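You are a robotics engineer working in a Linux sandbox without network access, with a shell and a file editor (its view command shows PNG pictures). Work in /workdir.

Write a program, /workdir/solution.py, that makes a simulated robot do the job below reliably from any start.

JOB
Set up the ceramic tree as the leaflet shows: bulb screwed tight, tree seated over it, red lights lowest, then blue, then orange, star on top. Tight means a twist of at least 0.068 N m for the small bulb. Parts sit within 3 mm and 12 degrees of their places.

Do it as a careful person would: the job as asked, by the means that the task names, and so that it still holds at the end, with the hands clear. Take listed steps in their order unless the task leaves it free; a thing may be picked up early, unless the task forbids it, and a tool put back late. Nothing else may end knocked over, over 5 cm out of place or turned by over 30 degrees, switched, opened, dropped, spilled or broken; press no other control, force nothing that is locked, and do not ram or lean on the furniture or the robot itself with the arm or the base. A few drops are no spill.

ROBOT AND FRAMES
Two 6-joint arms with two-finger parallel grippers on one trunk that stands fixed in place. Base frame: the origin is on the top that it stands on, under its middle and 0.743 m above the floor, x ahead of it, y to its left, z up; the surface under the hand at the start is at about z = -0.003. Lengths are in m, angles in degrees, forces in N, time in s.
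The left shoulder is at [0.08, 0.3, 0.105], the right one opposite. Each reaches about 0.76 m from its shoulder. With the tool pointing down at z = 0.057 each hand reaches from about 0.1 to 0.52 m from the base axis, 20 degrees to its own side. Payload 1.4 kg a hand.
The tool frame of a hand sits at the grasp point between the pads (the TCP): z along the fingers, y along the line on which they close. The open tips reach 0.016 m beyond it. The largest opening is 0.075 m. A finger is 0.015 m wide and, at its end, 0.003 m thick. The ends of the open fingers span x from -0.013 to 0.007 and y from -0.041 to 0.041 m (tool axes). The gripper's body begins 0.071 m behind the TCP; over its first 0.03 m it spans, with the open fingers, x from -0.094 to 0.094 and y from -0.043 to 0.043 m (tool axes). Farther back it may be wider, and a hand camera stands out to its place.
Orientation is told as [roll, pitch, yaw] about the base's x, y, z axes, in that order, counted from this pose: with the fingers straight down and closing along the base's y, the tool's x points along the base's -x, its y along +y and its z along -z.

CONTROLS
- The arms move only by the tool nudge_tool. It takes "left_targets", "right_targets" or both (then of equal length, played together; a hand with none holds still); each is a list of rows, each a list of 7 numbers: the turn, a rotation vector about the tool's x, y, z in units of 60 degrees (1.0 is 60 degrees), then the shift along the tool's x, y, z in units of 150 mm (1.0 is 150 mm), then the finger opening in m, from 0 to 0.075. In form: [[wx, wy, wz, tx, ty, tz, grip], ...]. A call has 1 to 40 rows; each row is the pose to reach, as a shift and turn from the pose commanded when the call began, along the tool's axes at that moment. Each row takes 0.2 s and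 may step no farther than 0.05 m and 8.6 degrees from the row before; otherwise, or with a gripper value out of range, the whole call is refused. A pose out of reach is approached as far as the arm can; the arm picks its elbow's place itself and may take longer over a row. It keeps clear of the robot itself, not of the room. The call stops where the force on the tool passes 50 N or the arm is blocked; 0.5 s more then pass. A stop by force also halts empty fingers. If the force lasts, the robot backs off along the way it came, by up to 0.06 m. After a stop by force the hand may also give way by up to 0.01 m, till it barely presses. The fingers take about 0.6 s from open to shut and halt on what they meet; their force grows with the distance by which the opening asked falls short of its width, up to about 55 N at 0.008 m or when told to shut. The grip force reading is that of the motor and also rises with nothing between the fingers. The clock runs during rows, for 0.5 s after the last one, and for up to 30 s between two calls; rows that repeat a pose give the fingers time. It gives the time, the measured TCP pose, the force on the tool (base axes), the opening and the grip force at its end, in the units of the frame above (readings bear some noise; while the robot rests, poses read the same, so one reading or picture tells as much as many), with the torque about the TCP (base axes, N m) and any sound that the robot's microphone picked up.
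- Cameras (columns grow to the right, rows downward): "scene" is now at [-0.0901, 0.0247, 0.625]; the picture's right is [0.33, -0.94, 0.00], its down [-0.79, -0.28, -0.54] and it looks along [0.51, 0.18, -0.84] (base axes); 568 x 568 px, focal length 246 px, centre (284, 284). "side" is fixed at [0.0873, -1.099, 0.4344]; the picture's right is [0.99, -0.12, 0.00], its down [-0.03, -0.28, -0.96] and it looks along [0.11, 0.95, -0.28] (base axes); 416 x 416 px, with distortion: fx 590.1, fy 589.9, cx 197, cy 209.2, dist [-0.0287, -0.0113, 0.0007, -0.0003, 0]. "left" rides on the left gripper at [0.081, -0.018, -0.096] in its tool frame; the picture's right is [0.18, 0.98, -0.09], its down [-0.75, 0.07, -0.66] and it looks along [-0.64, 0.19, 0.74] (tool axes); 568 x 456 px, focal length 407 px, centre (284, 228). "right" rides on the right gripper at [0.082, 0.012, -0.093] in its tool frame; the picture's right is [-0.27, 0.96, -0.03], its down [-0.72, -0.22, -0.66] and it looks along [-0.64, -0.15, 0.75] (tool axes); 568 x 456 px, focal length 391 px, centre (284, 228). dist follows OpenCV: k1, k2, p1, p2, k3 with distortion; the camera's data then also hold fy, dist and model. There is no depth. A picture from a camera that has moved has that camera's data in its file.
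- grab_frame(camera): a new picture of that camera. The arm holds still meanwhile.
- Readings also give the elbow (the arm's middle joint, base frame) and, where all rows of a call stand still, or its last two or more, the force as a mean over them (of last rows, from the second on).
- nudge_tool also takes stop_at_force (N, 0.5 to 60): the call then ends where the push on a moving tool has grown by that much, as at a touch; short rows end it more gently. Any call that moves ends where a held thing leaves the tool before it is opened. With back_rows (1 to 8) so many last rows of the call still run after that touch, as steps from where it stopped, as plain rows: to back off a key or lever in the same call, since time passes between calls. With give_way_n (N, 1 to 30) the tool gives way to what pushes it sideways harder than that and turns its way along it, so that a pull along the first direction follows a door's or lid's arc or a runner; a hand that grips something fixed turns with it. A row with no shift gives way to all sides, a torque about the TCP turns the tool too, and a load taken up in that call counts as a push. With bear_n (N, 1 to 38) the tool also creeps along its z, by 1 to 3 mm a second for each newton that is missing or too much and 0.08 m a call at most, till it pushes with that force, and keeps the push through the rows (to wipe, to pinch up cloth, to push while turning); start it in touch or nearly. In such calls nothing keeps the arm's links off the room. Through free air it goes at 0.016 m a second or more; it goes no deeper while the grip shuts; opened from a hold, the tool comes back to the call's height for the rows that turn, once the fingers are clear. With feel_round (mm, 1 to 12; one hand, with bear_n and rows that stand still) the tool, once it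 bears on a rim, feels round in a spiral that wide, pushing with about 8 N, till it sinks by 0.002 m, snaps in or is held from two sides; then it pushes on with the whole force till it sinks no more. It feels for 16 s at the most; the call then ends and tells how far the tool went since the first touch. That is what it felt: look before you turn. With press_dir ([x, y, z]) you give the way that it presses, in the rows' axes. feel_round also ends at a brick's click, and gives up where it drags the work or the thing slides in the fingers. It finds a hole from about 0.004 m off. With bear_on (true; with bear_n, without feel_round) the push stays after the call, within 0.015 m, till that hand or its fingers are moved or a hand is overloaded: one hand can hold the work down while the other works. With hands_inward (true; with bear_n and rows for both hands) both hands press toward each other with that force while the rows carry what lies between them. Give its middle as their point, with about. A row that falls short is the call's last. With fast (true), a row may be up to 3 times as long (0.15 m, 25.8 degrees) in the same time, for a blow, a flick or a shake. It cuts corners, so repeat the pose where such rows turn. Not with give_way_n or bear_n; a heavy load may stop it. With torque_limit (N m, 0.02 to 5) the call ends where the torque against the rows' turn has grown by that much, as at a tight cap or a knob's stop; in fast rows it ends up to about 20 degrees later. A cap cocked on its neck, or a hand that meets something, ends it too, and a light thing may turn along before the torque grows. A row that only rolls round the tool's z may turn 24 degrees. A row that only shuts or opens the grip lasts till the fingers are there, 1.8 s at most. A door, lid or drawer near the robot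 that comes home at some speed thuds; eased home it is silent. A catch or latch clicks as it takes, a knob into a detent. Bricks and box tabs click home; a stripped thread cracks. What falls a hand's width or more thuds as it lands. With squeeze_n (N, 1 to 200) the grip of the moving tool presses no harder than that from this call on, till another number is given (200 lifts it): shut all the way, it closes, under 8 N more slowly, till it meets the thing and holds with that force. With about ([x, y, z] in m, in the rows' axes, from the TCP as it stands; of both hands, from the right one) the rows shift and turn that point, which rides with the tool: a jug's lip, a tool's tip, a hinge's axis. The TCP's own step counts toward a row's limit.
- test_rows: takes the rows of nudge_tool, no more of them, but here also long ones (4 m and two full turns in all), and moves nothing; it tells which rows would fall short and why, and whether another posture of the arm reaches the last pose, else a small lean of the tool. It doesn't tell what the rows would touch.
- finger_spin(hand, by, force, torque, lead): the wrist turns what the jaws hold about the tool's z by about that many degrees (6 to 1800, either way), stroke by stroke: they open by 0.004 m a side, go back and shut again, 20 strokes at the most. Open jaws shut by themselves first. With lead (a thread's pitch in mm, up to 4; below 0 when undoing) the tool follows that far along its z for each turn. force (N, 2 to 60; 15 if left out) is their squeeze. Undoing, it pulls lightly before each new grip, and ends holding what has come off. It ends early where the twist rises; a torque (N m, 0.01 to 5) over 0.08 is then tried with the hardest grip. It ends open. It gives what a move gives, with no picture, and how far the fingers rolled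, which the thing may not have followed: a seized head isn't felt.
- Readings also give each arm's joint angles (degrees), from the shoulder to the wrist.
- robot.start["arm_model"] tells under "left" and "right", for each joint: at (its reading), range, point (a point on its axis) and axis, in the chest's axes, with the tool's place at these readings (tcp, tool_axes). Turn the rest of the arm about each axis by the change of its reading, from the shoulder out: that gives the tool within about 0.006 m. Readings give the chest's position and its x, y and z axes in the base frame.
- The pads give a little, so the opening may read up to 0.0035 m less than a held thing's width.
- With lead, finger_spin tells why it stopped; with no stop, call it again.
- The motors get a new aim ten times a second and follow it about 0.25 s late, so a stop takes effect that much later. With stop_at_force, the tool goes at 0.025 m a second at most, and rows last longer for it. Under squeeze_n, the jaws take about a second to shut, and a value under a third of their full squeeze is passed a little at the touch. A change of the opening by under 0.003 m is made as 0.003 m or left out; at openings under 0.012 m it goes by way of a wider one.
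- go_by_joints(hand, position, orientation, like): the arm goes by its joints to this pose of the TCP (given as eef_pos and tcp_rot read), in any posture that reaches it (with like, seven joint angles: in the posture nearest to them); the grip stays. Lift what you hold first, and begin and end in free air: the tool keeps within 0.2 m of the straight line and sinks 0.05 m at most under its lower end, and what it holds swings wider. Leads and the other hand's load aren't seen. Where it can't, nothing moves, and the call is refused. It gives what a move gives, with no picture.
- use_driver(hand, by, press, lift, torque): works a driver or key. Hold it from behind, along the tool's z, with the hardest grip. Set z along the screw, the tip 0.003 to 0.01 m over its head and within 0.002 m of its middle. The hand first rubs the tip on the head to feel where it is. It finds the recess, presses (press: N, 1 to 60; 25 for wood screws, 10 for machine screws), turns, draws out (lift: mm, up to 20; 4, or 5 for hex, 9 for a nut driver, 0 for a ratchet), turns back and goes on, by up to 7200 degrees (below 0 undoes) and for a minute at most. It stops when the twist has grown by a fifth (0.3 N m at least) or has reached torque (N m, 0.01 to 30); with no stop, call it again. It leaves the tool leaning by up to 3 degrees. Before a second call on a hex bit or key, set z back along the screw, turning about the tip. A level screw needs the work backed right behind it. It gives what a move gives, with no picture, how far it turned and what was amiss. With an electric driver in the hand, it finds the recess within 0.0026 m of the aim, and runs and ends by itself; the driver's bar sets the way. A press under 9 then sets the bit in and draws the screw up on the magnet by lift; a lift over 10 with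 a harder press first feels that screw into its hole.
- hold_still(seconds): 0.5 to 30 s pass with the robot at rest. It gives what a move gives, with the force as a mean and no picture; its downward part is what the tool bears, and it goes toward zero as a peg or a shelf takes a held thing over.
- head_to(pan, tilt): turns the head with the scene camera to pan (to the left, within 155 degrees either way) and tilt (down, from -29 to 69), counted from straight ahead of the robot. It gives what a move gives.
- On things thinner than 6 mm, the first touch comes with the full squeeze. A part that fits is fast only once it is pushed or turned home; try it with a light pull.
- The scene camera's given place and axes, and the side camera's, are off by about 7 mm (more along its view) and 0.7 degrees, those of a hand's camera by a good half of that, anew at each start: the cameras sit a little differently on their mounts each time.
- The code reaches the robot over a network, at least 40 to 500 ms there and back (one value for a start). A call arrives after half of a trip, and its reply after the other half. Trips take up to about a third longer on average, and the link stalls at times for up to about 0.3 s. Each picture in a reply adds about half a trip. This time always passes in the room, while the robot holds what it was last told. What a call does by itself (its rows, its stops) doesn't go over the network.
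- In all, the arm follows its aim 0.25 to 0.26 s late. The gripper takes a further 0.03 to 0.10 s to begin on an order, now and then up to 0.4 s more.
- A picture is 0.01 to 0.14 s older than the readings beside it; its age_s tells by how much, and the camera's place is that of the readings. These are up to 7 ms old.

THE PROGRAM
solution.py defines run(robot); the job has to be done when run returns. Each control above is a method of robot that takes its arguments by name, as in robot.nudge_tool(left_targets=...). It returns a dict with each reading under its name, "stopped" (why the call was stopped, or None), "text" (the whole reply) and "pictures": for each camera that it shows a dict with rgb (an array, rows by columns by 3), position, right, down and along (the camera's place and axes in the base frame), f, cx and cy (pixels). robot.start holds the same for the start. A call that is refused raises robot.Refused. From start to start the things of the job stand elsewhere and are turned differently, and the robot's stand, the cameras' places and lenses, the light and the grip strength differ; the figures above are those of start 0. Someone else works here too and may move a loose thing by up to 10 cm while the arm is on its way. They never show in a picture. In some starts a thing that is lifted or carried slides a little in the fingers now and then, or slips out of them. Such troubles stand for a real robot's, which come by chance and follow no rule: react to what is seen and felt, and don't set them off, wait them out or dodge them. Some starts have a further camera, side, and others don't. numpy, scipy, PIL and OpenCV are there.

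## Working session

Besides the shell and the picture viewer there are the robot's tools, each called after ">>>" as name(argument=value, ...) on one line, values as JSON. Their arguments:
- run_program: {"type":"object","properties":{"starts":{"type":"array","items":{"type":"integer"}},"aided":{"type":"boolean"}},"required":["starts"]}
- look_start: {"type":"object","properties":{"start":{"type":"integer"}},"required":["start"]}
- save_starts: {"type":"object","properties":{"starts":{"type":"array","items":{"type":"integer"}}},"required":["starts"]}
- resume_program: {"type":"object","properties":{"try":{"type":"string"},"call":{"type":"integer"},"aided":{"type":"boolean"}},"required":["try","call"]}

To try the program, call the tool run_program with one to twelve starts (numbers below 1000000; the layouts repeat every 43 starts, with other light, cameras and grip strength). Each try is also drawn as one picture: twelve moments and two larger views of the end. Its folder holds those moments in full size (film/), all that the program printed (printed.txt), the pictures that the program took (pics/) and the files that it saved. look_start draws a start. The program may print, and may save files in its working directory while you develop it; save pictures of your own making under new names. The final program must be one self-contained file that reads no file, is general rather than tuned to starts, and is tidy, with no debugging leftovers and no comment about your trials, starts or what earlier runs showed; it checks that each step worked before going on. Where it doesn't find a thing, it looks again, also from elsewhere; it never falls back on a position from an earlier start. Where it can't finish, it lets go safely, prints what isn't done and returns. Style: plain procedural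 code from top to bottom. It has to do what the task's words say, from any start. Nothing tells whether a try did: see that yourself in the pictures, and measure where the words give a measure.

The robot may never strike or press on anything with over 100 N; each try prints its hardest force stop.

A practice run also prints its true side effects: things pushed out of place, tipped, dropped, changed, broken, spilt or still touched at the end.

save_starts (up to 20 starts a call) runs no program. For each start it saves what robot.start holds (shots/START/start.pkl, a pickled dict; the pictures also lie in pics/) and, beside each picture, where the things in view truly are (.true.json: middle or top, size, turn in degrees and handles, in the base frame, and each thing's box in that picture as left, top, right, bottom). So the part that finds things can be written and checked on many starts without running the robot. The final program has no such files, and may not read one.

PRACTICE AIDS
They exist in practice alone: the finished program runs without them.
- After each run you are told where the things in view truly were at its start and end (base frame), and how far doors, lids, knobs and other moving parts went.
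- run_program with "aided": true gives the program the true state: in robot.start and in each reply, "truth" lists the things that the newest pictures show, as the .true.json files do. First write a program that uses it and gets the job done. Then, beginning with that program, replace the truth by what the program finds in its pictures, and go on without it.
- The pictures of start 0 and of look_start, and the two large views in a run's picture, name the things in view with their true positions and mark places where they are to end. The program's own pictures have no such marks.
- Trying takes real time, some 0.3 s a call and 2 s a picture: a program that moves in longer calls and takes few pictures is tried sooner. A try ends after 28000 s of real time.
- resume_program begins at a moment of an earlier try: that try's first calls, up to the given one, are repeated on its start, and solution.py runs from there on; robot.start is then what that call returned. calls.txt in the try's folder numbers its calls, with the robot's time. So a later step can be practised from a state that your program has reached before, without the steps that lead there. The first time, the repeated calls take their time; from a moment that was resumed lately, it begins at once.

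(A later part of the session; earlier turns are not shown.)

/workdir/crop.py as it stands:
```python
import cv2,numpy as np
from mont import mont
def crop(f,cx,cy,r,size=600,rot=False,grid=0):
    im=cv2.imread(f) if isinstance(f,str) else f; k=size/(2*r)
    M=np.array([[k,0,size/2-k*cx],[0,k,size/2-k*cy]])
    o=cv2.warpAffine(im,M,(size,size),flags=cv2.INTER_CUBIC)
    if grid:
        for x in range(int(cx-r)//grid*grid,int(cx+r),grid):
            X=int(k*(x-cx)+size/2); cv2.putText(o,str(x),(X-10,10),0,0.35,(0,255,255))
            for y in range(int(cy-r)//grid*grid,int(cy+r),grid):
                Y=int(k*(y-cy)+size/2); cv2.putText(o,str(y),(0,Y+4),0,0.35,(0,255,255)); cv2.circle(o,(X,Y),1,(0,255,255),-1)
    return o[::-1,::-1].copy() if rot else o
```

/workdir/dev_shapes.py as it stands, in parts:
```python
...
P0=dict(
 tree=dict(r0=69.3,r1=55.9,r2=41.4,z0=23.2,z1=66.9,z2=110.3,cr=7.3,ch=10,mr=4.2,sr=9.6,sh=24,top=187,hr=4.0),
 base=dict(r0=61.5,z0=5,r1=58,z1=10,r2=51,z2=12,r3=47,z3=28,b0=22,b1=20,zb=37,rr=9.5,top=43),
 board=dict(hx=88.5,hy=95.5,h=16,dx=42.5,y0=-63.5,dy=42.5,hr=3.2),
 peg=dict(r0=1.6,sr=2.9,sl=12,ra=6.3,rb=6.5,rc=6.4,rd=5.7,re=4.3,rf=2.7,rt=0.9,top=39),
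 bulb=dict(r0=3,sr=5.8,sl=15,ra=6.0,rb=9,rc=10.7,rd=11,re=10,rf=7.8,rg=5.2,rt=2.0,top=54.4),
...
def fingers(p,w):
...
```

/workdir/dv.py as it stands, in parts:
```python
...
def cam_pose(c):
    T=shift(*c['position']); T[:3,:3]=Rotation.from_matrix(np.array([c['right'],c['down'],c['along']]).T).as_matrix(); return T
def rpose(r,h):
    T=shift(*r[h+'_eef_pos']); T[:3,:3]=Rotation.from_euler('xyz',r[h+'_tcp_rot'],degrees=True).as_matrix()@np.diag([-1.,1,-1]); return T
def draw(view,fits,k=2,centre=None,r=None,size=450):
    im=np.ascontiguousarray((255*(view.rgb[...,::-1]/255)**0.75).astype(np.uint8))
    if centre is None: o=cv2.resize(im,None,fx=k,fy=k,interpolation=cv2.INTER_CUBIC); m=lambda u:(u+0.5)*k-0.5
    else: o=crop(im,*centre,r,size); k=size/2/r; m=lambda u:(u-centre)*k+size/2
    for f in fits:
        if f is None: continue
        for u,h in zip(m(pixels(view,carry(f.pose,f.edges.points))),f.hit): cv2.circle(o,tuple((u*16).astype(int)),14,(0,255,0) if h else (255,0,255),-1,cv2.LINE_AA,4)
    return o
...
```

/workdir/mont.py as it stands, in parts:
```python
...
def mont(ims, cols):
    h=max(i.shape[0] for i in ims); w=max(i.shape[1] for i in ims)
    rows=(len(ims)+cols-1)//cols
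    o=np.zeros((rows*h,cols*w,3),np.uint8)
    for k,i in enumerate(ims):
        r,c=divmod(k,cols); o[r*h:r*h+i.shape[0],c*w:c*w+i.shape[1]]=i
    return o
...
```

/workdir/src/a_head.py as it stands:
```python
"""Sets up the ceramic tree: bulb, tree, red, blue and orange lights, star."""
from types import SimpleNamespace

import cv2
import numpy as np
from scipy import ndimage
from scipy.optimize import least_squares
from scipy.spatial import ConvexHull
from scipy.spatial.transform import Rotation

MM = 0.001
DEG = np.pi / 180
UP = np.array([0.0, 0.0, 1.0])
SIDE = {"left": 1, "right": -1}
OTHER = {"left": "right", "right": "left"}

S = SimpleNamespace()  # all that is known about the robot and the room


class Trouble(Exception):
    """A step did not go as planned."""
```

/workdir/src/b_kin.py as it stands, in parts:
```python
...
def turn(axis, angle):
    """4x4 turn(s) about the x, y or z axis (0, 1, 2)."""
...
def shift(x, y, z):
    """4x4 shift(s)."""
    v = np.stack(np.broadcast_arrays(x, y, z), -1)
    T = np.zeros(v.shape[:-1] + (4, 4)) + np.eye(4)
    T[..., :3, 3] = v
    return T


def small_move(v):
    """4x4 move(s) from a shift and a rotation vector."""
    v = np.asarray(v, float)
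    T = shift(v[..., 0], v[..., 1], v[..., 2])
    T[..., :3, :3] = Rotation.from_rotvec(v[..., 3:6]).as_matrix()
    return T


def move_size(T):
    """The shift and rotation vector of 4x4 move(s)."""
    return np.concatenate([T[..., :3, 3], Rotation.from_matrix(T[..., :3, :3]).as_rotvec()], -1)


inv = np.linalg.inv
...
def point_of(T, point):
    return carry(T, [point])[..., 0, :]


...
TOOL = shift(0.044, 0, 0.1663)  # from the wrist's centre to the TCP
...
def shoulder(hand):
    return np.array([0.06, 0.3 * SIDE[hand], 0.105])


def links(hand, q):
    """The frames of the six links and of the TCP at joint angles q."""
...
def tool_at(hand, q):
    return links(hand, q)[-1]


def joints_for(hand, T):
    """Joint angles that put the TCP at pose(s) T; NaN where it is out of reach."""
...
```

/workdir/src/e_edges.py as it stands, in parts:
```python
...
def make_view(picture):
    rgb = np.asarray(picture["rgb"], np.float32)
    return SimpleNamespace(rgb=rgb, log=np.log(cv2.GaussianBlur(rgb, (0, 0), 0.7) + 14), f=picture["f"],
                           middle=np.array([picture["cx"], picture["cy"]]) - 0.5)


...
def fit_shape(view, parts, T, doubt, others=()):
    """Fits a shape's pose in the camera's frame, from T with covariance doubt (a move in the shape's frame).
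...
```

View /workdir/start0/pics/000_scene.png

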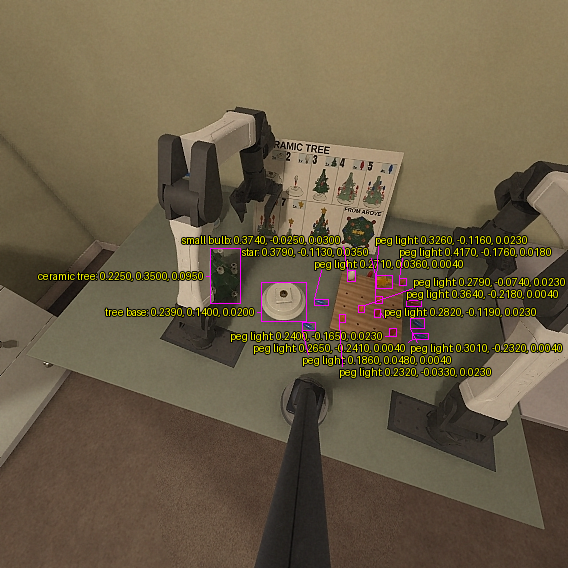

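View /workdir/start0/pics/000_side.png

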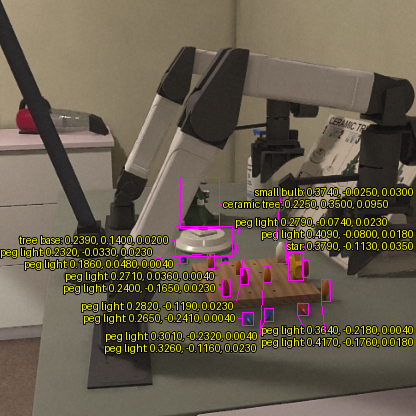

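```bash
cd /workdir && cat > armfit.py <<'EOF'
from dv import *
CAM,OBJ,W,O=pickle.load(open('ba.pkl','rb'))
D={}
for o in O:
    k=(o['run'],o['i'])
    if k not in D: D[k]=dict(run=o['run'],i=o['i'],h=o['h'],C=o['C'],R=rpose(o['reply'],o['h']),cmd=o['cmd'],H=np.zeros((6,6)),true=CAM[k],reply=o['reply'])
    if o['j']<3 and 'Hc' in o: D[k]['H']+=o['Hc']
MASS=[(1,(0,0,0.132),1.47),(2,(-0.055,0,0.12),0.98),(3,(-0.05,0,0.058),0.47),(4,(0,0,0.036),0.40),(5,(0,0,0.09),0.6)]
def torque(h,q):
    F=links(h,q); t=np.zeros(q.shape)
    for k,c,m in MASS:
        p=point_of(F[k],c)
        for j in range(k+1):
            ax=F[j][...,:3,[2,1,1,1,0,2][j]]
            t[...,j]+=(np.cross(p-F[j][...,:3,3],(0,0,-9.81*m))*ax).sum(-1)
    return t
G={}
for d in D.values():
    d['q']=joints_for(d['h'],d['R']); d['qc']=joints_for(d['h'],d['cmd']); d['M']=inv(d['R'])@d['C']; d['tau']=torque(d['h'],d['q'])
    d['cov']=inv(d['H']/0.6**2/4+np.eye(6)*1e2)
    G.setdefault((d['run'],d['h']),[]).append(d)
if __name__=='__main__':
  for (run,h),L in G.items():
    q=np.array([d['q'] for d in L]); tau=np.array([d['tau'] for d in L]); M=np.array([d['M'] for d in L]); T=np.array([d['true'] for d in L]); qc=np.array([d['qc'] for d in L])
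    Wt=np.array([inv(np.linalg.cholesky(d['cov']+np.diag([3e-4]*3+[1e-3]*3)**2)) for d in L])
    def err(x): return move_size(inv(tool_at(h,q+x[:6]+np.r_[0,x[12:16],0]*tau)@M@small_move(x[6:12]))@T)
    def res(x): return np.r_[np.einsum('nij,nj->ni',Wt,err(x)).ravel(),x/np.array([0.04]*6+[0.004]*3+[0.008]*3+[0.02]*4)]
    r=least_squares(res,np.zeros(16),loss='soft_l1',x_scale=0.01); e=err(r.x)
    print(run,h,len(L),'off',r.x[:6]/DEG,'mount',r.x[6:9]/MM,r.x[9:12]/DEG,'compl',r.x[12:]/DEG)
    print('   raw',np.median(np.abs(err(np.zeros(16))),0)/([MM]*3+[DEG]*3),'res',np.median(np.abs(e),0)/([MM]*3+[DEG]*3),'white',np.median(np.abs(r.fun[:-16])),'meas sd',np.median([np.sqrt(np.diag(d['cov'])) for d in L],0)/([MM]*3+[DEG]*3))
EOF
python armfit.py
```

```text
008_start13 left 18 off [-1.55 -4.43  9.85 -2.47  0.74 -2.55] mount [-1.64  3.44 -1.64] [ 0.04 -0.44 -0.34] compl [ 0.39 -1.61  1.2   2.61]
   raw [ 8.89  6.13 12.18  1.8   2.92  2.12] res [4.17 2.17 1.87 0.52 0.48 0.39] white 2.6459319955771776 meas sd [0.93 1.02 0.54 0.2  0.22 0.13]
008_start13 right 17 off [ 0.01  1.58 -0.18  1.42  2.21 -0.5 ] mount [-5.06 -1.24 10.07] [-0.55  0.05  0.14] compl [-0.05 -0.19  1.   -0.75]
   raw [ 5.9   2.74 17.09  2.27  0.97  0.51] res [0.33 0.41 0.22 0.13 0.04 0.13] white 0.5166098560572987 meas sd [0.99 0.81 0.37 0.23 0.25 0.13]
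008_start26 left 15 off [-1.63 -3.08  5.61 -5.32 -0.18  1.14] mount [-1.61  7.07 -9.43] [0.6  0.01 0.23] compl [ 0.38 -0.58  2.41  2.87]
   raw [8.79 6.08 6.13 1.11 1.29 2.53] res [1.42 1.3  2.59 0.91 0.53 0.12] white 1.6933659119155027 meas sd [1.09 1.23 0.47 0.32 0.26 0.11]
008_start26 right 22 off [ 0.77 -0.57  1.24 -1.07  1.24 -2.03] mount [4.99 4.75 8.56] [-0.56 -0.04 -0.23] compl [ 0.09  0.01 -0.13  0.02]
   raw [ 5.79  5.13 12.32  1.29  1.12  2.08] res [0.93 1.54 0.68 0.53 0.3  0.46] white 1.7293769722807129 meas sd [0.76 1.02 0.39 0.26 0.23 0.12]
008_start4 left 23 off [ 0.59 -0.14 -0.67  0.86  1.07  0.61] mount [-1.33 -2.53  5.4 ] [0.31 0.09 0.13] compl [ 0.08  0.1   0.48 -0.1 ]
   raw [3.19 5.8  4.89 0.99 0.89 0.61] res [2.35 1.45 0.67 0.32 0.38 0.16] white 1.9355050964446812 meas sd [0.65 0.53 0.3  0.13 0.15 0.09]
008_start4 right 19 off [ 0.4   0.37  2.79 -1.89  0.3   1.38] mount [-0.9  -1.87 -4.44] [-1.36  0.3   0.46] compl [ 0.02 -0.35  0.41 -0.4 ]
   raw [4.08 5.05 1.35 1.39 0.4  1.42] res [2.35 2.58 0.52 0.42 0.18 0.47] white 1.725912108649179 meas sd [1.19 1.91 0.56 0.36 0.27 0.14]
```

```bash
cd /workdir && cat > t.py <<'EOF'
from armfit import *
for (run,h),L in G.items():
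    if (run,h) not in [('008_start4','left'),('008_start26','right'),('008_start13','left')]: continue
    L.sort(key=lambda d:d['i'])
    q=np.array([d['q'] for d in L]); tau=np.array([d['tau'] for d in L]); M=np.array([d['M'] for d in L]); T=np.array([d['true'] for d in L]); qc=np.array([d['qc'] for d in L])
    Wt=np.array([inv(np.linalg.cholesky(d['cov']+np.diag([3e-4]*3+[1e-3]*3)**2)) for d in L])
    def err(x): return move_size(inv(tool_at(h,q+x[:6]+np.r_[0,x[12:16],0]*tau)@M@small_move(x[6:12]))@T)
    def res(x): return np.r_[np.einsum('nij,nj->ni',Wt,err(x)).ravel(),x/np.array([0.04]*6+[0.004]*3+[0.008]*3+[0.02]*4)]
    r=least_squares(res,np.zeros(16),loss='soft_l1',x_scale=0.01); e=err(r.x)
    qt=joints_for(h,T@inv(M@small_move(r.x[6:12])))
    print(run,h)
    for k,d in enumerate(L): print(d['i'],(q[k]/DEG).round(0),'dq',((qt[k]-q[k])/DEG).round(1),'tau',tau[k,1:].round(2),'cmd-q',((qc[k]-q[k])/DEG).round(1),'sd %.1f'%(np.sqrt(np.diag(d['cov'])[:3].max())/MM))
EOF
python t.py
```

```text
008_start13 left
5 [ -9. -26. 111.  83.   4. -33.] dq [-0.6 -4.1  1.6 -1.5  0.8 -1.5] tau [ 1.56  5.12  0.56 -0.04 -0.  ] cmd-q [-0.2 -0.   1.   0.7 -0.1 -0.4] sd 0.6
6 [-15. -20. 106.  83. -11. -70.] dq [-1.4 -4.1  2.  -1.9  1.1 -2.2] tau [ 2.35  5.11  0.51  0.12 -0.  ] cmd-q [-0.6  0.2 -0.9  0.9 -0.7 -0.9] sd 0.5
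7 [-15. -19. 106.  83. -11. -70.] dq [-1.5 -4.1  2.  -1.9  1.1 -2.2] tau [2.36 5.11 0.51 0.13 0.  ] cmd-q [-0.6  0.2 -0.9  0.8 -0.7 -0.8] sd 0.5
8 [-15. -19. 106.  83. -11. -70.] dq [-1.5 -4.1  2.  -1.9  1.  -2.2] tau [2.36 5.11 0.51 0.13 0.  ] cmd-q [-0.6  0.2 -0.9  0.8 -0.7 -0.8] sd 0.5
9 [-28. -44. 121.  84.  -5. -79.] dq [-4.5 -4.4 -0.   0.  -0.1 -4.9] tau [-0.73  5.02  0.77  0.06  0.  ] cmd-q [-1.1 -0.1  0.2  0.7  0.3 -1.5] sd 1.0
10 [-28. -44. 121.  84.  -5. -79.] dq [-4.3 -4.4 -0.   0.   0.  -4.8] tau [-0.73  5.02  0.77  0.06 -0.  ] cmd-q [-1.  -0.2  0.2  0.7  0.3 -1.5] sd 1.0
11 [ -58.   -5.  124.   39.    3. -108.] dq [-3.6 -1.7  1.7 -3.8 -0.7 -4.8] tau [ 4.91  5.63  0.84 -0.03  0.  ] cmd-q [ 0.   0.8  0.  -0.6  0.6 -0.4] sd 1.3
12 [-66.  13.  97.  66. -16. -86.] dq [-2.8 -1.3  2.5 -4.1  1.2 -4.7] tau [7.02 5.23 0.34 0.18 0.  ] cmd-q [-0.3  0.9 -1.   0.4 -0.9  0.7] sd 0.7
13 [ -38.   18.  103.   21.   33. -103.] dq [-2.  -3.2  4.2 -5.5 -0.5 -2.7] tau [ 8.41  5.9   1.15 -0.29 -0.  ] cmd-q [ 0.   1.2  0.1 -0.7  0.8 -0.9] sd 2.2
14 [-32.   6. 109.  51.   9.  17.] dq [-2.  -5.1  5.7 -5.2 -0.2 -4.7] tau [ 6.33  5.46  0.62 -0.1   0.  ] cmd-q [ 0.3 -1.2  0.3  1.1 -0.4  0.5] sd 0.7
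15 [-57.  23.  92.  68. -23.  46.] dq [-2.1 -3.8  6.1 -6.   0.6 -2.7] tau [8.23 5.   0.16 0.26 0.  ] cmd-q [-0.1  0.7 -0.7  0.3 -0.9  0.8] sd 1.6
16 [-57.  23.  92.  68. -23.  46.] dq [-2.1 -3.8  6.1 -6.1  0.7 -2.6] tau [8.23 5.   0.16 0.26 0.  ] cmd-q [-0.1  0.7 -0.7  0.3 -0.9  0.8] sd 1.7
17 [-57.  23.  92.  68. -23.  46.] dq [-2.1 -4.   6.3 -6.2  0.6 -2.5] tau [8.23 5.   0.16 0.26 0.  ] cmd-q [-0.1  0.7 -0.7  0.3 -0.9  0.8] sd 1.8
18 [-76.  36.  69.  75. -13.  57.] dq [-2.1 -1.8  4.2 -5.7  0.5 -4. ] tau [9.93 5.14 0.25 0.15 0.  ] cmd-q [-0.2  1.  -0.8  0.5  0.5  0.4] sd 0.9
19 [-64.  31.  71.  58.   6.  66.] dq [-2.2 -2.8  5.4 -6.6 -0.5 -3.3] tau [ 9.92  5.68  0.81 -0.07  0.  ] cmd-q [ 0.5  1.   1.1 -0.8  0.6  0.7] sd 3.0
20 [-72.  40.  68.  53. -47.  61.] dq [-1.9 -1.3  3.3 -3.5 -0.2 -4.1] tau [10.91  5.58  0.69  0.47  0.  ] cmd-q [-0.4  0.8 -0.5  0.5 -0.8 -0.3] sd 1.5
21 [-54.  -5. 129.  24. -22. 103.] dq [-2.4 -3.   2.8 -3.3 -0.3 -2.9] tau [ 4.96  5.71  1.04  0.21 -0.  ] cmd-q [ 0.2 -0.6  0.9 -1.1  0.5  0.7] sd 1.6
22 [-29. -32. 115.  74. -28. 104.] dq [-1.3 -4.5  0.9 -0.9  1.2 -1.3] tau [ 0.98  5.32  0.84  0.29 -0.  ] cmd-q [-0.3  0.5 -1.3  1.4 -1.1 -1.3] sd 0.8
008_start26 right
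25 [ 68. -25. 139.  59.  31. -48.] dq [ 1.9  1.6  0.3 -0.1  1.9  0.7] tau [ 1.75  5.26  0.41 -0.34  0.  ] cmd-q [ 0.6 -0.3  0.5  0.4  1.1  0.6] sd 1.6
26 [ 53.  12.  94.  72.   2. -27.] dq [ 1.2  0.3  0.5 -0.5  1.5 -0.9] tau [ 6.86  5.17  0.28 -0.03 -0.  ] cmd-q [-0.4  0.7 -0.7  0.2 -0.5  0.3] sd 1.3
27 [ 76.  28.  83.  69.  21. -60.] dq [ 0.9  0.7  1.2 -0.9  1.9 -0.2] tau [ 8.94  5.13  0.25 -0.24  0.  ] cmd-q [ 0.1  1.  -0.8 -0.4  0.9 -0.5] sd 1.9
28 [ 76.  26.  88.  61.  21. -74.] dq [ 0.8  1.1  0.7 -0.5  2.1 -0.4] tau [ 8.84  5.22  0.37 -0.24  0.  ] cmd-q [ 0.3 -1.5  0.7 -0.8  0.5 -0.6] sd 1.3
29 [ 76.  26.  88.  61.  21. -74.] dq [ 0.8  1.1  0.7 -0.5  2.1 -0.4] tau [ 8.83  5.22  0.37 -0.24 -0.  ] cmd-q [ 0.3 -1.4  0.6 -0.7  0.5 -0.5] sd 1.3
30 [ 56.   6. 108.  62.  22. -97.] dq [ 1.6  0.5  0.7 -0.4  2.  -0.2] tau [ 6.1   5.17  0.33 -0.25 -0.  ] cmd-q [-0.1 -0.8  0.4  0.3  0.3 -0.5] sd 2.1
31 [ 56.   7. 108.  62.  22. -97.] dq [ 1.6  0.5  0.7 -0.4  2.  -0.2] tau [ 6.11  5.17  0.33 -0.25  0.  ] cmd-q [-0.1 -0.9  0.5  0.2  0.3 -0.6] sd 2.0
32 [ 56.   7. 108.  62.  22. -97.] dq [ 1.6  0.5  0.7 -0.4  2.  -0.2] tau [ 6.11  5.17  0.33 -0.25  0.  ] cmd-q [-0.1 -0.9  0.5  0.2  0.3 -0.6] sd 2.1
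33 [  65.    1.  122.   43.   34. -113.] dq [-0.1 -3.7  0.9  1.8  0.2 -2.1] tau [ 5.43  5.31  0.61 -0.36  0.  ] cmd-q [ 0.3 -1.2  0.7 -1.1  0.9 -0.8] sd 96.0
34 [  41.  -31.  145.   26.   15. -108.] dq [ 2.5 -0.3  1.  -0.6  3.  -0.7] tau [ 1.84  6.04  1.21 -0.14 -0.  ] cmd-q [-0.4 -0.4  0.6 -0.7 -0.6  0.4] sd 2.0
35 [ 84.  35.  52.  65.  34. -93.] dq [ 1.5  2.6 -2.2  1.4  2.6 -0.7] tau [10.31  5.54  0.93 -0.33  0.  ] cmd-q [-0.   1.2 -1.3  1.   0.8  0.6] sd 0.6
36 [ 61.  27.  88.  23. -28.  55.] dq [ 0.9  0.3  1.  -0.8  1.7 -2.2] tau [ 9.84  6.07  1.23  0.23 -0.  ] cmd-q [-0.3 -1.7  0.6 -0.6 -0.7  0.5] sd 0.5
37 [ 61.  27.  88.  23. -28.  55.] dq [ 0.9  0.3  1.  -0.8  1.7 -2.2] tau [ 9.84  6.07  1.23  0.23 -0.  ] cmd-q [-0.3 -1.7  0.6 -0.6 -0.7  0.5] sd 0.5
38 [ 61.  27.  88.  23. -28.  55.] dq [ 0.9  0.3  1.  -0.8  1.6 -2.2] tau [ 9.84  6.07  1.23  0.23 -0.  ] cmd-q [-0.3 -1.7  0.6 -0.6 -0.7  0.5] sd 0.5
39 [ 51.  16. 102.  35. -20.  93.] dq [ 1.1 -0.6  2.2 -2.2  1.7 -1.5] tau [ 7.96  5.75  0.95  0.2  -0.  ] cmd-q [-0.3 -1.3  0.6  1.   0.6  0.2] sd 0.9
40 [ 59.  15.  95.  41.   6. 106.] dq [ 1.  -0.5  2.3 -2.   1.7 -1.5] tau [ 8.09  5.89  1.01 -0.06  0.  ] cmd-q [ 0.2  0.9 -0.9  0.7  0.7  0.6] sd 1.1
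41 [73. 24. 71. 42.  2. 95.] dq [ 1.2  0.4  1.1 -1.1  2.1 -1.7] tau [ 9.5   6.1   1.3  -0.02  0.  ] cmd-q [ 0.1  1.  -0.6  0.7 -0.5 -0.4] sd 0.6
42 [73. 24. 71. 42.  2. 95.] dq [ 1.2  0.4  1.1 -1.1  2.1 -1.7] tau [ 9.5   6.1   1.3  -0.02  0.  ] cmd-q [ 0.1  1.  -0.6  0.7 -0.5 -0.4] sd 0.6
43 [ 62.  10. 114.  -6. -25. 114.] dq [ 1.2  0.2  1.5 -1.5  1.9 -2.4] tau [7.65 6.19 1.52 0.13 0.  ] cmd-q [-0.3 -1.5  0.7 -0.9 -0.7  0.2] sd 0.6
44 [ 52.  22. 119. -33. -49.  94.] dq [ 0.7  0.2  1.  -0.6  1.1 -2.7] tau [8.53 5.47 1.43 0.16 0.  ] cmd-q [-0.1  1.1  0.6 -1.8 -0.7 -0. ] sd 0.5
45 [ 52.  22. 119. -33. -49.  94.] dq [ 0.7  0.2  1.  -0.6  1.1 -2.7] tau [8.53 5.47 1.43 0.16 0.  ] cmd-q [-0.1  1.   0.5 -1.5 -0.7 -0.2] sd 0.5
46 [ 55.  20. 119. -25. -39.  84.] dq [ 0.4  0.4  0.9 -0.8  1.  -2.6] tau [8.4  5.6  1.48 0.17 0.  ] cmd-q [ 0.4 -1.3  0.6  0.8  0.5 -0.3] sd 0.5
008_start4 left
5 [ 58. -45. 141.  78.  65. -36.] dq [ 2.1  2.9 -0.4  3.4  1.9  6.3] tau [-0.64  5.17  0.35 -0.61 -0.  ] cmd-q [ 0.1 -0.6  0.8  0.1  1.  -1.3] sd 0.7
6 [ 58. -26. 149.  59.  67. -50.] dq [ 0.9  2.3 -0.9  2.   1.6  3. ] tau [ 1.28  4.87  0.19 -0.62 -0.  ] cmd-q [-0.1 -0.3  0.7 -0.4  1.1 -0.6] sd 0.4
7 [ 59. -26. 149.  59.  67. -50.] dq [ 0.9  2.4 -0.9  1.9  1.6  3. ] tau [ 1.27  4.87  0.19 -0.62 -0.  ] cmd-q [-0.1 -0.2  0.7 -0.4  1.1 -0.6] sd 0.4
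8 [ 61. -12. 151.  67.  73. -43.] dq [ 0.1  1.1 -0.9  1.   1.   1.1] tau [ 2.07  3.83 -0.31 -0.58  0.  ] cmd-q [ 0.2 -0.2  1.  -0.2  1.1 -0.3] sd 0.4
9 [   6.  -52.  126.   70.   21. -104.] dq [ 4.6 -0.6 -0.2  2.2  3.7  4.2] tau [-1.22  5.27  1.13 -0.2  -0.  ] cmd-q [ 0.6  0.1 -0.9  1.  -0.1  0.5] sd 0.9
10 [-15. -20. 106.  84. -11. -71.] dq [ 1.4 -1.   0.3  0.3  1.1  1.8] tau [ 2.33  5.1   0.5   0.12 -0.  ] cmd-q [-0.7  0.2 -0.8  0.4 -0.9  0.1] sd 0.6
11 [-15. -20. 106.  84. -11. -71.] dq [ 1.4 -1.   0.3  0.3  1.1  1.9] tau [ 2.33  5.1   0.5   0.12 -0.  ] cmd-q [-0.7  0.2 -0.8  0.4 -0.9  0.1] sd 0.6
12 [-56.  -2. 103.  69. -17. -63.] dq [ 0.  -1.3  1.7 -0.   0.6  0.7] tau [5.08 5.38 0.51 0.19 0.  ] cmd-q [-0.1  0.6 -1.2 -0.4 -0.6  0.6] sd 3.1
14 [-53.  16. 102.  47.  35. -24.] dq [1.  0.5 0.5 0.7 0.7 1.2] tau [ 7.7   5.38  0.6  -0.37  0.  ] cmd-q [ 0.4 -1.3  0.8 -0.6  1.1  0.8] sd 1.3
15 [-74.  49.  37.  81.  -1.  35.] dq [0.8 0.1 1.3 0.3 1.2 0.7] tau [11.43  5.18  0.6   0.01  0.  ] cmd-q [ 0.1  1.9 -2.2  1.2 -0.3  0.8] sd 0.7
16 [-74.  49.  37.  81.  -1.  35.] dq [0.8 0.1 1.2 0.3 1.2 0.7] tau [11.43  5.18  0.6   0.01  0.  ] cmd-q [ 0.1  1.9 -2.2  1.2 -0.3  0.8] sd 0.6
17 [-66.  37.  65.  52.  -3.  46.] dq [0.6 0.4 0.4 1.  1.6 0.9] tau [10.74  5.83  0.96  0.03  0.  ] cmd-q [-0.  -1.9  1.3 -1.  -0.4  0.5] sd 0.5
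18 [-64.  34.  71.  56.   6.  67.] dq [ 0.5  1.1 -0.7  1.7  1.1  0.8] tau [10.21  5.64  0.75 -0.07  0.  ] cmd-q [ 0.2 -1.7  0.5  0.4  0.6  0.5] sd 0.5
19 [-64.  34.  71.  56.   6.  67.] dq [ 0.5  1.  -0.7  1.7  1.1  0.8] tau [10.21  5.64  0.75 -0.07  0.  ] cmd-q [ 0.2 -1.7  0.4  0.4  0.5  0.4] sd 0.5
20 [-69.  18. 102.  64. -29. 102.] dq [ 0.6  1.2 -0.7  1.1  0.8  0. ] tau [7.43 4.84 0.1  0.32 0.  ] cmd-q [-0.2 -1.1  0.4  0.2 -0.9  0.8] sd 0.8
21 [-71.   5. 126.  78. -51.  62.] dq [ 0.7 -0.4  0.5  0.2  0.6  0.6] tau [ 4.67  3.91 -0.51  0.45 -0.  ] cmd-q [-0.3 -0.8  0.7  0.6 -1.  -0.6] sd 0.4
22 [-57.  -3. 117.  47.  -6.  61.] dq [ 0.7  0.4 -0.   1.1  0.9 -0.6] tau [ 5.18  5.59  0.74  0.06 -0.  ] cmd-q [ 0.6 -1.  -1.1 -0.5  0.6 -0.4] sd 1.6
23 [-74.   7. 119.  15. -24.  95.] dq [0.7 0.3 0.  1.4 1.5 0.6] tau [6.81 5.8  1.19 0.21 0.  ] cmd-q [-0.3  1.1  0.5 -0.8 -0.8  0.7] sd 1.2
24 [-60.   7. 121.  11.  -3.  95.] dq [ 0.6  0.3 -0.6  2.4  1.3  1.1] tau [6.85 5.84 1.28 0.03 0.  ] cmd-q [ 0.2  0.1  0.7 -1.1  0.5 -0.4] sd 1.2
25 [-73. -28. 155.  19. -30.  89.] dq [ 1.4 -1.1  1.   0.7  1.8  1.2] tau [ 1.78  5.65  1.07  0.27 -0.  ] cmd-q [-0.4  0.5  0.7 -1.2  0.5  0.7] sd 2.6
26 [-79. -43. 155.  59. -62.  68.] dq [ 1.  -2.5  0.4  0.7  1.3  2.8] tau [-0.29  5.3   0.43  0.58  0.  ] cmd-q [-0.1 -1.  -0.1  0.5 -1.2  0.1] sd 0.4
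27 [-62. -50. 136.  63. -46.  87.] dq [ 1.  -1.3 -0.1  0.7  1.9  2.1] tau [-0.84  5.52  0.95  0.42  0.  ] cmd-q [ 1.1 -0.3 -0.6  0.4  1.3  1.4] sd 0.4
28 [ -54.  -22.  136.   43.  -10. -100.] dq [-0.3 -0.8  0.9  0.7  0.2  0.4] tau [ 2.65  5.69  0.84  0.11 -0.  ] cmd-q [ 0.5  0.3  0.9 -1.   0.5 -0.5] sd 2.6
```

```bash
cd /workdir && cat > t.py <<'EOF'
from armfit import *
def fk(h,q,E):
    T=shift(*shoulder(h))@small_move(E[0])@turn(2,q[...,0])
    steps = [((0.02, 0, 0), 1), ((0, 0, 0.264), 1), ((-0.06, 0, 0.245), 1), ((0, 0, 0.074), 0), ((0, 0, 0), 2)]
    for j,(o,a) in enumerate(steps): T=T@shift(*o)@small_move(E[j+1])@turn(a,q[...,j+1])
    return T@TOOL
def fit(L,h,sd,verbose=False):
    q=np.array([d['q'] for d in L]); tau=np.array([d['tau'] for d in L]); M=np.array([d['M'] for d in L]); T=np.array([d['true'] for d in L]); qc=np.array([d['qc'] for d in L])
    Wt=np.array([inv(np.linalg.cholesky(d['cov']/4+np.diag([3e-4]*3+[1e-3]*3)**2)) for d in L])
    act=np.flatnonzero(sd>0)
    def full(y): x=np.zeros(len(sd)); x[act]=y*sd[act]; return x
    def err(x): return move_size(inv(fk(h,q+x[:6]+x[12:18]*tau+x[54:60]*np.tanh(tau/0.1)+x[60:66]*np.tanh((qc-q)/0.005)+x[66:72]*q,x[18:54].reshape(6,6))@M@small_move(x[6:12]))@T)
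    def res(y): return np.r_[np.einsum('nij,nj->ni',Wt,err(full(y))).ravel(),y]
    r=least_squares(res,np.zeros(len(act)),loss='soft_l1',f_scale=2); x=full(r.x); e=err(x)
    ev=r.cost+0.5*np.linalg.slogdet(r.jac.T@r.jac)[1]
    return x,e,ev,np.sqrt(np.mean(r.fun[:-len(act)]**2))
def prior(base_t=0,base_r=0,link_t=0,link_r=0,comp=1,back=0,dirn=0,gain=0,mt=0.005):
    E=np.zeros((6,6)); E[0,:3]=base_t; E[0,3:5]=base_r; E[1:,:3]=link_t; E[1:,3:]=link_r
    return np.r_[[0.025]*6,[mt]*3,[0.008]*3,comp*np.array([0,0.002,0.004,0.01,0.01,0]),E.ravel(),[0]+[back]*4+[0],[dirn]*6,[gain]*6]
if __name__=='__main__':
  for name,sd in dict(plain=prior(),baset=prior(base_t=0.005),baser=prior(base_r=0.015),base=prior(0.005,0.015),linkt=prior(link_t=0.003),basetlinkt=prior(0.005,0,0.003),baselinkt=prior(0.005,0.015,0.003),all=prior(0.005,0.015,0.003,0.005),back=prior(0.005,0.015,back=0.004),dirn=prior(0.005,0.015,dirn=0.004),gain=prior(0.005,0.015,gain=0.005),nocomp=prior(0.005,0.015,comp=0)).items():
    R=[fit(L,h,sd) for (run,h),L in G.items()]
    print(name,np.array([r[2] for r in R]).round(0),np.array([r[3] for r in R]))
EOF
python t.py
```

```text
plain [1052.  281.  621.  615.  719.  563.] [8.09 3.41 6.17 4.64 4.73 4.61]
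baset [401. 245. 211. 540. 491. 382.] [3.65 2.62 2.56 4.04 3.47 3.47]
baser [1021.  277.  605.  274.  626.  428.] [8.21 3.37 5.95 2.21 4.17 3.73]
base [394. 241. 200. 256. 416. 302.] [3.61 2.49 2.35 2.08 2.93 2.9 ]
linkt [670. 253. 429. 465. 619. 389.] [5.85 2.67 4.56 3.57 4.2  3.54]
basetlinkt [370. 195. 193. 466. 424. 323.] [3.36 1.97 2.21 3.59 3.09 3.01]
baselinkt [367. 192. 195. 225. 360. 286.] [3.38 1.86 2.17 1.71 2.56 2.7 ]
all [300. 150. 185. 215. 296. 257.] [2.68 1.15 1.86 1.54 2.02 2.44]
back [366. 242. 164. 255. 401. 293.] [3.63 2.46 1.69 2.08 2.85 2.78]
dirn [332. 187. 180. 173. 395. 280.] [2.98 1.84 1.89 1.3  2.81 2.64]
gain [280. 171. 190. 234. 342. 294.] [2.85 1.63 2.06 1.85 2.44 2.77]
nocomp [438. 294. 225. 256. 485. 343.] [3.96 3.06 2.7  2.14 3.58 3.15]
```

```bash
cd /workdir && mv t.py armfit2.py && cat > t.py <<'EOF'
from armfit2 import *
for name,sd in dict(d=prior(0.005,0.015,dirn=0.004),db=prior(0.005,0.015,dirn=0.004,back=0.004),dlt=prior(0.005,0.015,0.002,dirn=0.004),dlr=prior(0.005,0.015,0,0.004,dirn=0.004),dl=prior(0.005,0.015,0.002,0.004,dirn=0.004),dg=prior(0.005,0.015,dirn=0.004,gain=0.005),dgb=prior(0.005,0.015,dirn=0.004,gain=0.005,back=0.004),all=prior(0.005,0.015,0.002,0.004,dirn=0.004,gain=0.005,back=0.004)).items():
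    R=[fit(L,h,sd) for (run,h),L in G.items()]
    print(name,np.array([r[2] for r in R]).round(0),np.array([r[3] for r in R]))
    if name in('dgb',):
        for x,e,_,_ in R:
            print('  off',x[:6]/DEG,'mount',x[6:9]/MM,x[9:12]/DEG,'comp',x[13:17]/DEG,'base',x[18:21]/MM,x[21:23]/DEG,'\n     back',x[55:59]/DEG,'dir',x[60:66]/DEG,'gain%',x[66:72]*100,'res',np.median(np.abs(e),0)/([MM]*3+[DEG]*3))
EOF
python t.py
```

```text
d [332. 187. 180. 173. 395. 280.] [2.98 1.84 1.89 1.3  2.81 2.64]
db [294. 183. 162. 171. 385. 271.] [2.78 1.74 1.58 1.28 2.75 2.53]
dlt [312. 153. 178. 163. 339. 266.] [2.66 1.27 1.77 1.04 2.35 2.53]
dlr [305. 144. 171. 173. 369. 251.] [2.67 1.16 1.64 1.22 2.62 2.37]
dl [286. 136. 167. 163. 285. 244.] [2.39 0.91 1.49 0.95 1.89 2.3 ]
dg [273. 158. 163. 172. 326. 276.] [2.56 1.4  1.48 1.23 2.32 2.57]
dgb [255. 159. 144. 173. 297. 267.] [2.45 1.37 1.16 1.23 2.18 2.46]
  off [-0.63  0.2  -1.57 -3.29  1.34 -1.35] mount [-2.75 -0.44  0.39] [ 0.2  -0.12 -0.18] comp [0.05 0.03 0.33 0.25] base [-21.4    6.11   0.48] [ 0.18 -0.55] 
     back [ 0.31 -0.04 -0.1   0.16] dir [ 0.08  0.05  0.06  0.16 -0.   -0.23] gain% [-1.44  0.    0.27 -0.43 -0.6   0.19] res [0.41 1.08 0.69 0.22 0.17 0.14]
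  off [ 1.39  1.47  0.11  1.97  2.28 -0.2 ] mount [-4.4  -0.88  9.52] [-0.4   0.17  0.2 ] comp [-0.09 -0.1   0.57  0.33] base [ 5.48 -0.88 -3.25] [ 0.26 -0.26] 
     back [ 0.03  0.   -0.1  -0.14] dir [-0.09 -0.07  0.01 -0.22 -0.22 -0.11] gain% [-1.38  0.61 -0.46 -0.09 -0.47  0.21] res [0.38 0.46 0.21 0.15 0.12 0.2 ]
  off [-0.68 -0.   -1.85 -3.57  0.05  1.98] mount [-1.9  -0.87  0.17] [ 0.11 -0.04  0.27] comp [0.01 0.26 0.35 0.86] base [-15.23   2.12   0.65] [ 0.42 -0.62] 
     back [ 0.28 -0.04  0.61  0.13] dir [ 0.04 -0.02  0.06  0.03  0.2  -0.14] gain% [-0.68  0.18 -0.06  0.07 -1.11  0.16] res [0.5  0.43 0.32 0.06 0.05 0.03]
  off [ 0.56  1.45  1.62 -1.35  0.44 -1.44] mount [4.08 5.84 8.55] [-0.17  0.13 -0.15] comp [-0.02 -0.15  0.33  0.13] base [-1.84  0.25 -0.65] [ 0.27 -1.74] 
     back [ 0.03  0.04 -0.03  0.12] dir [-0.24 -0.06 -0.03 -0.08 -0.07 -0.05] gain% [-0.41  0.24  0.03  0.44 -0.25 -0.02] res [0.46 0.69 0.27 0.07 0.08 0.06]
  off [-0.41  0.2  -2.03  0.33  1.22  0.03] mount [ 1.36 -2.3   4.07] [ 0.12 -0.25 -0.26] comp [0.14 0.12 0.28 0.48] base [ 3.28  6.13 -1.18] [ 0.05 -0.96] 
     back [ 0.26 -0.04  0.18  0.14] dir [-0.08 -0.03 -0.06  0.01  0.13 -0.19] gain% [-0.31 -0.66  0.95  0.4  -0.28 -0.11] res [0.39 0.7  0.37 0.08 0.08 0.07]
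  off [-0.02  0.44 -0.11 -1.83  0.22  1.58] mount [ 1.1  -0.67  1.1 ] [-0.34  0.05  0.23] comp [ 0.04  0.12  0.38 -0.24] base [-6.76 -0.57  1.09] [ 0.12 -1.37] 
     back [ 0.06 -0.    0.12  0.46] dir [-0.15 -0.12 -0.06  0.09 -0.11 -0.05] gain% [-0.05  0.23  0.2  -0.03 -0.    0.36] res [1.19 1.42 0.47 0.22 0.13 0.08]
all [237. 132. 143. 163. 262. 241.] [2.21 0.78 0.85 0.89 1.66 2.19]
```

```bash
cd /workdir
cat > t.py <<'EOF'
from dv import *
ims=[]
for run,h in [('008_start13','left'),('008_start4','right')]:
    st,L=pickle.load(open(f'runs/{run}/log.pkl','rb'))
    for l in [l for l in L if l['cam']==h][:3]:
        v=make_view(l['pic']); M=inv(rpose(l['reply'],h))@cam_pose(l['pic']); w=l['reply'][h+'_gripper_width']
        f=fit_shape(v,fingers(P0['finger'],w),inv(M),np.diag([0.005]*3+[0.008]*3)**2)
        print(w,f.share,f.move/([MM]*3+[DEG]*3)); v.rgb=np.clip(v.rgb*1.6,0,255); ims.append(draw(v,[f],1))
cv2.imwrite('view/a.png',mont(ims,3))
EOF
python t.py
```

```text
0.0752 0.775551102204409 [-2.49  3.16  2.13 -0.15  0.08  0.18]
0.04 0.7219132369299223 [-2.02  2.85  1.2  -0.19  0.05  0.12]
0.0128 0.6775700934579442 [-0.74  2.68 -0.88 -0.    0.06  0.  ]
0.075 0.7416173570019724 [-1.43  0.47  1.2   0.01  0.05 -0.01]
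0.0399 0.7572254335260117 [-0.86  0.82  0.55  0.2   0.04 -0.06]
0.0129 0.6881594372801879 [-0.28  0.97 -0.43  0.03  0.03 -0.01]
```

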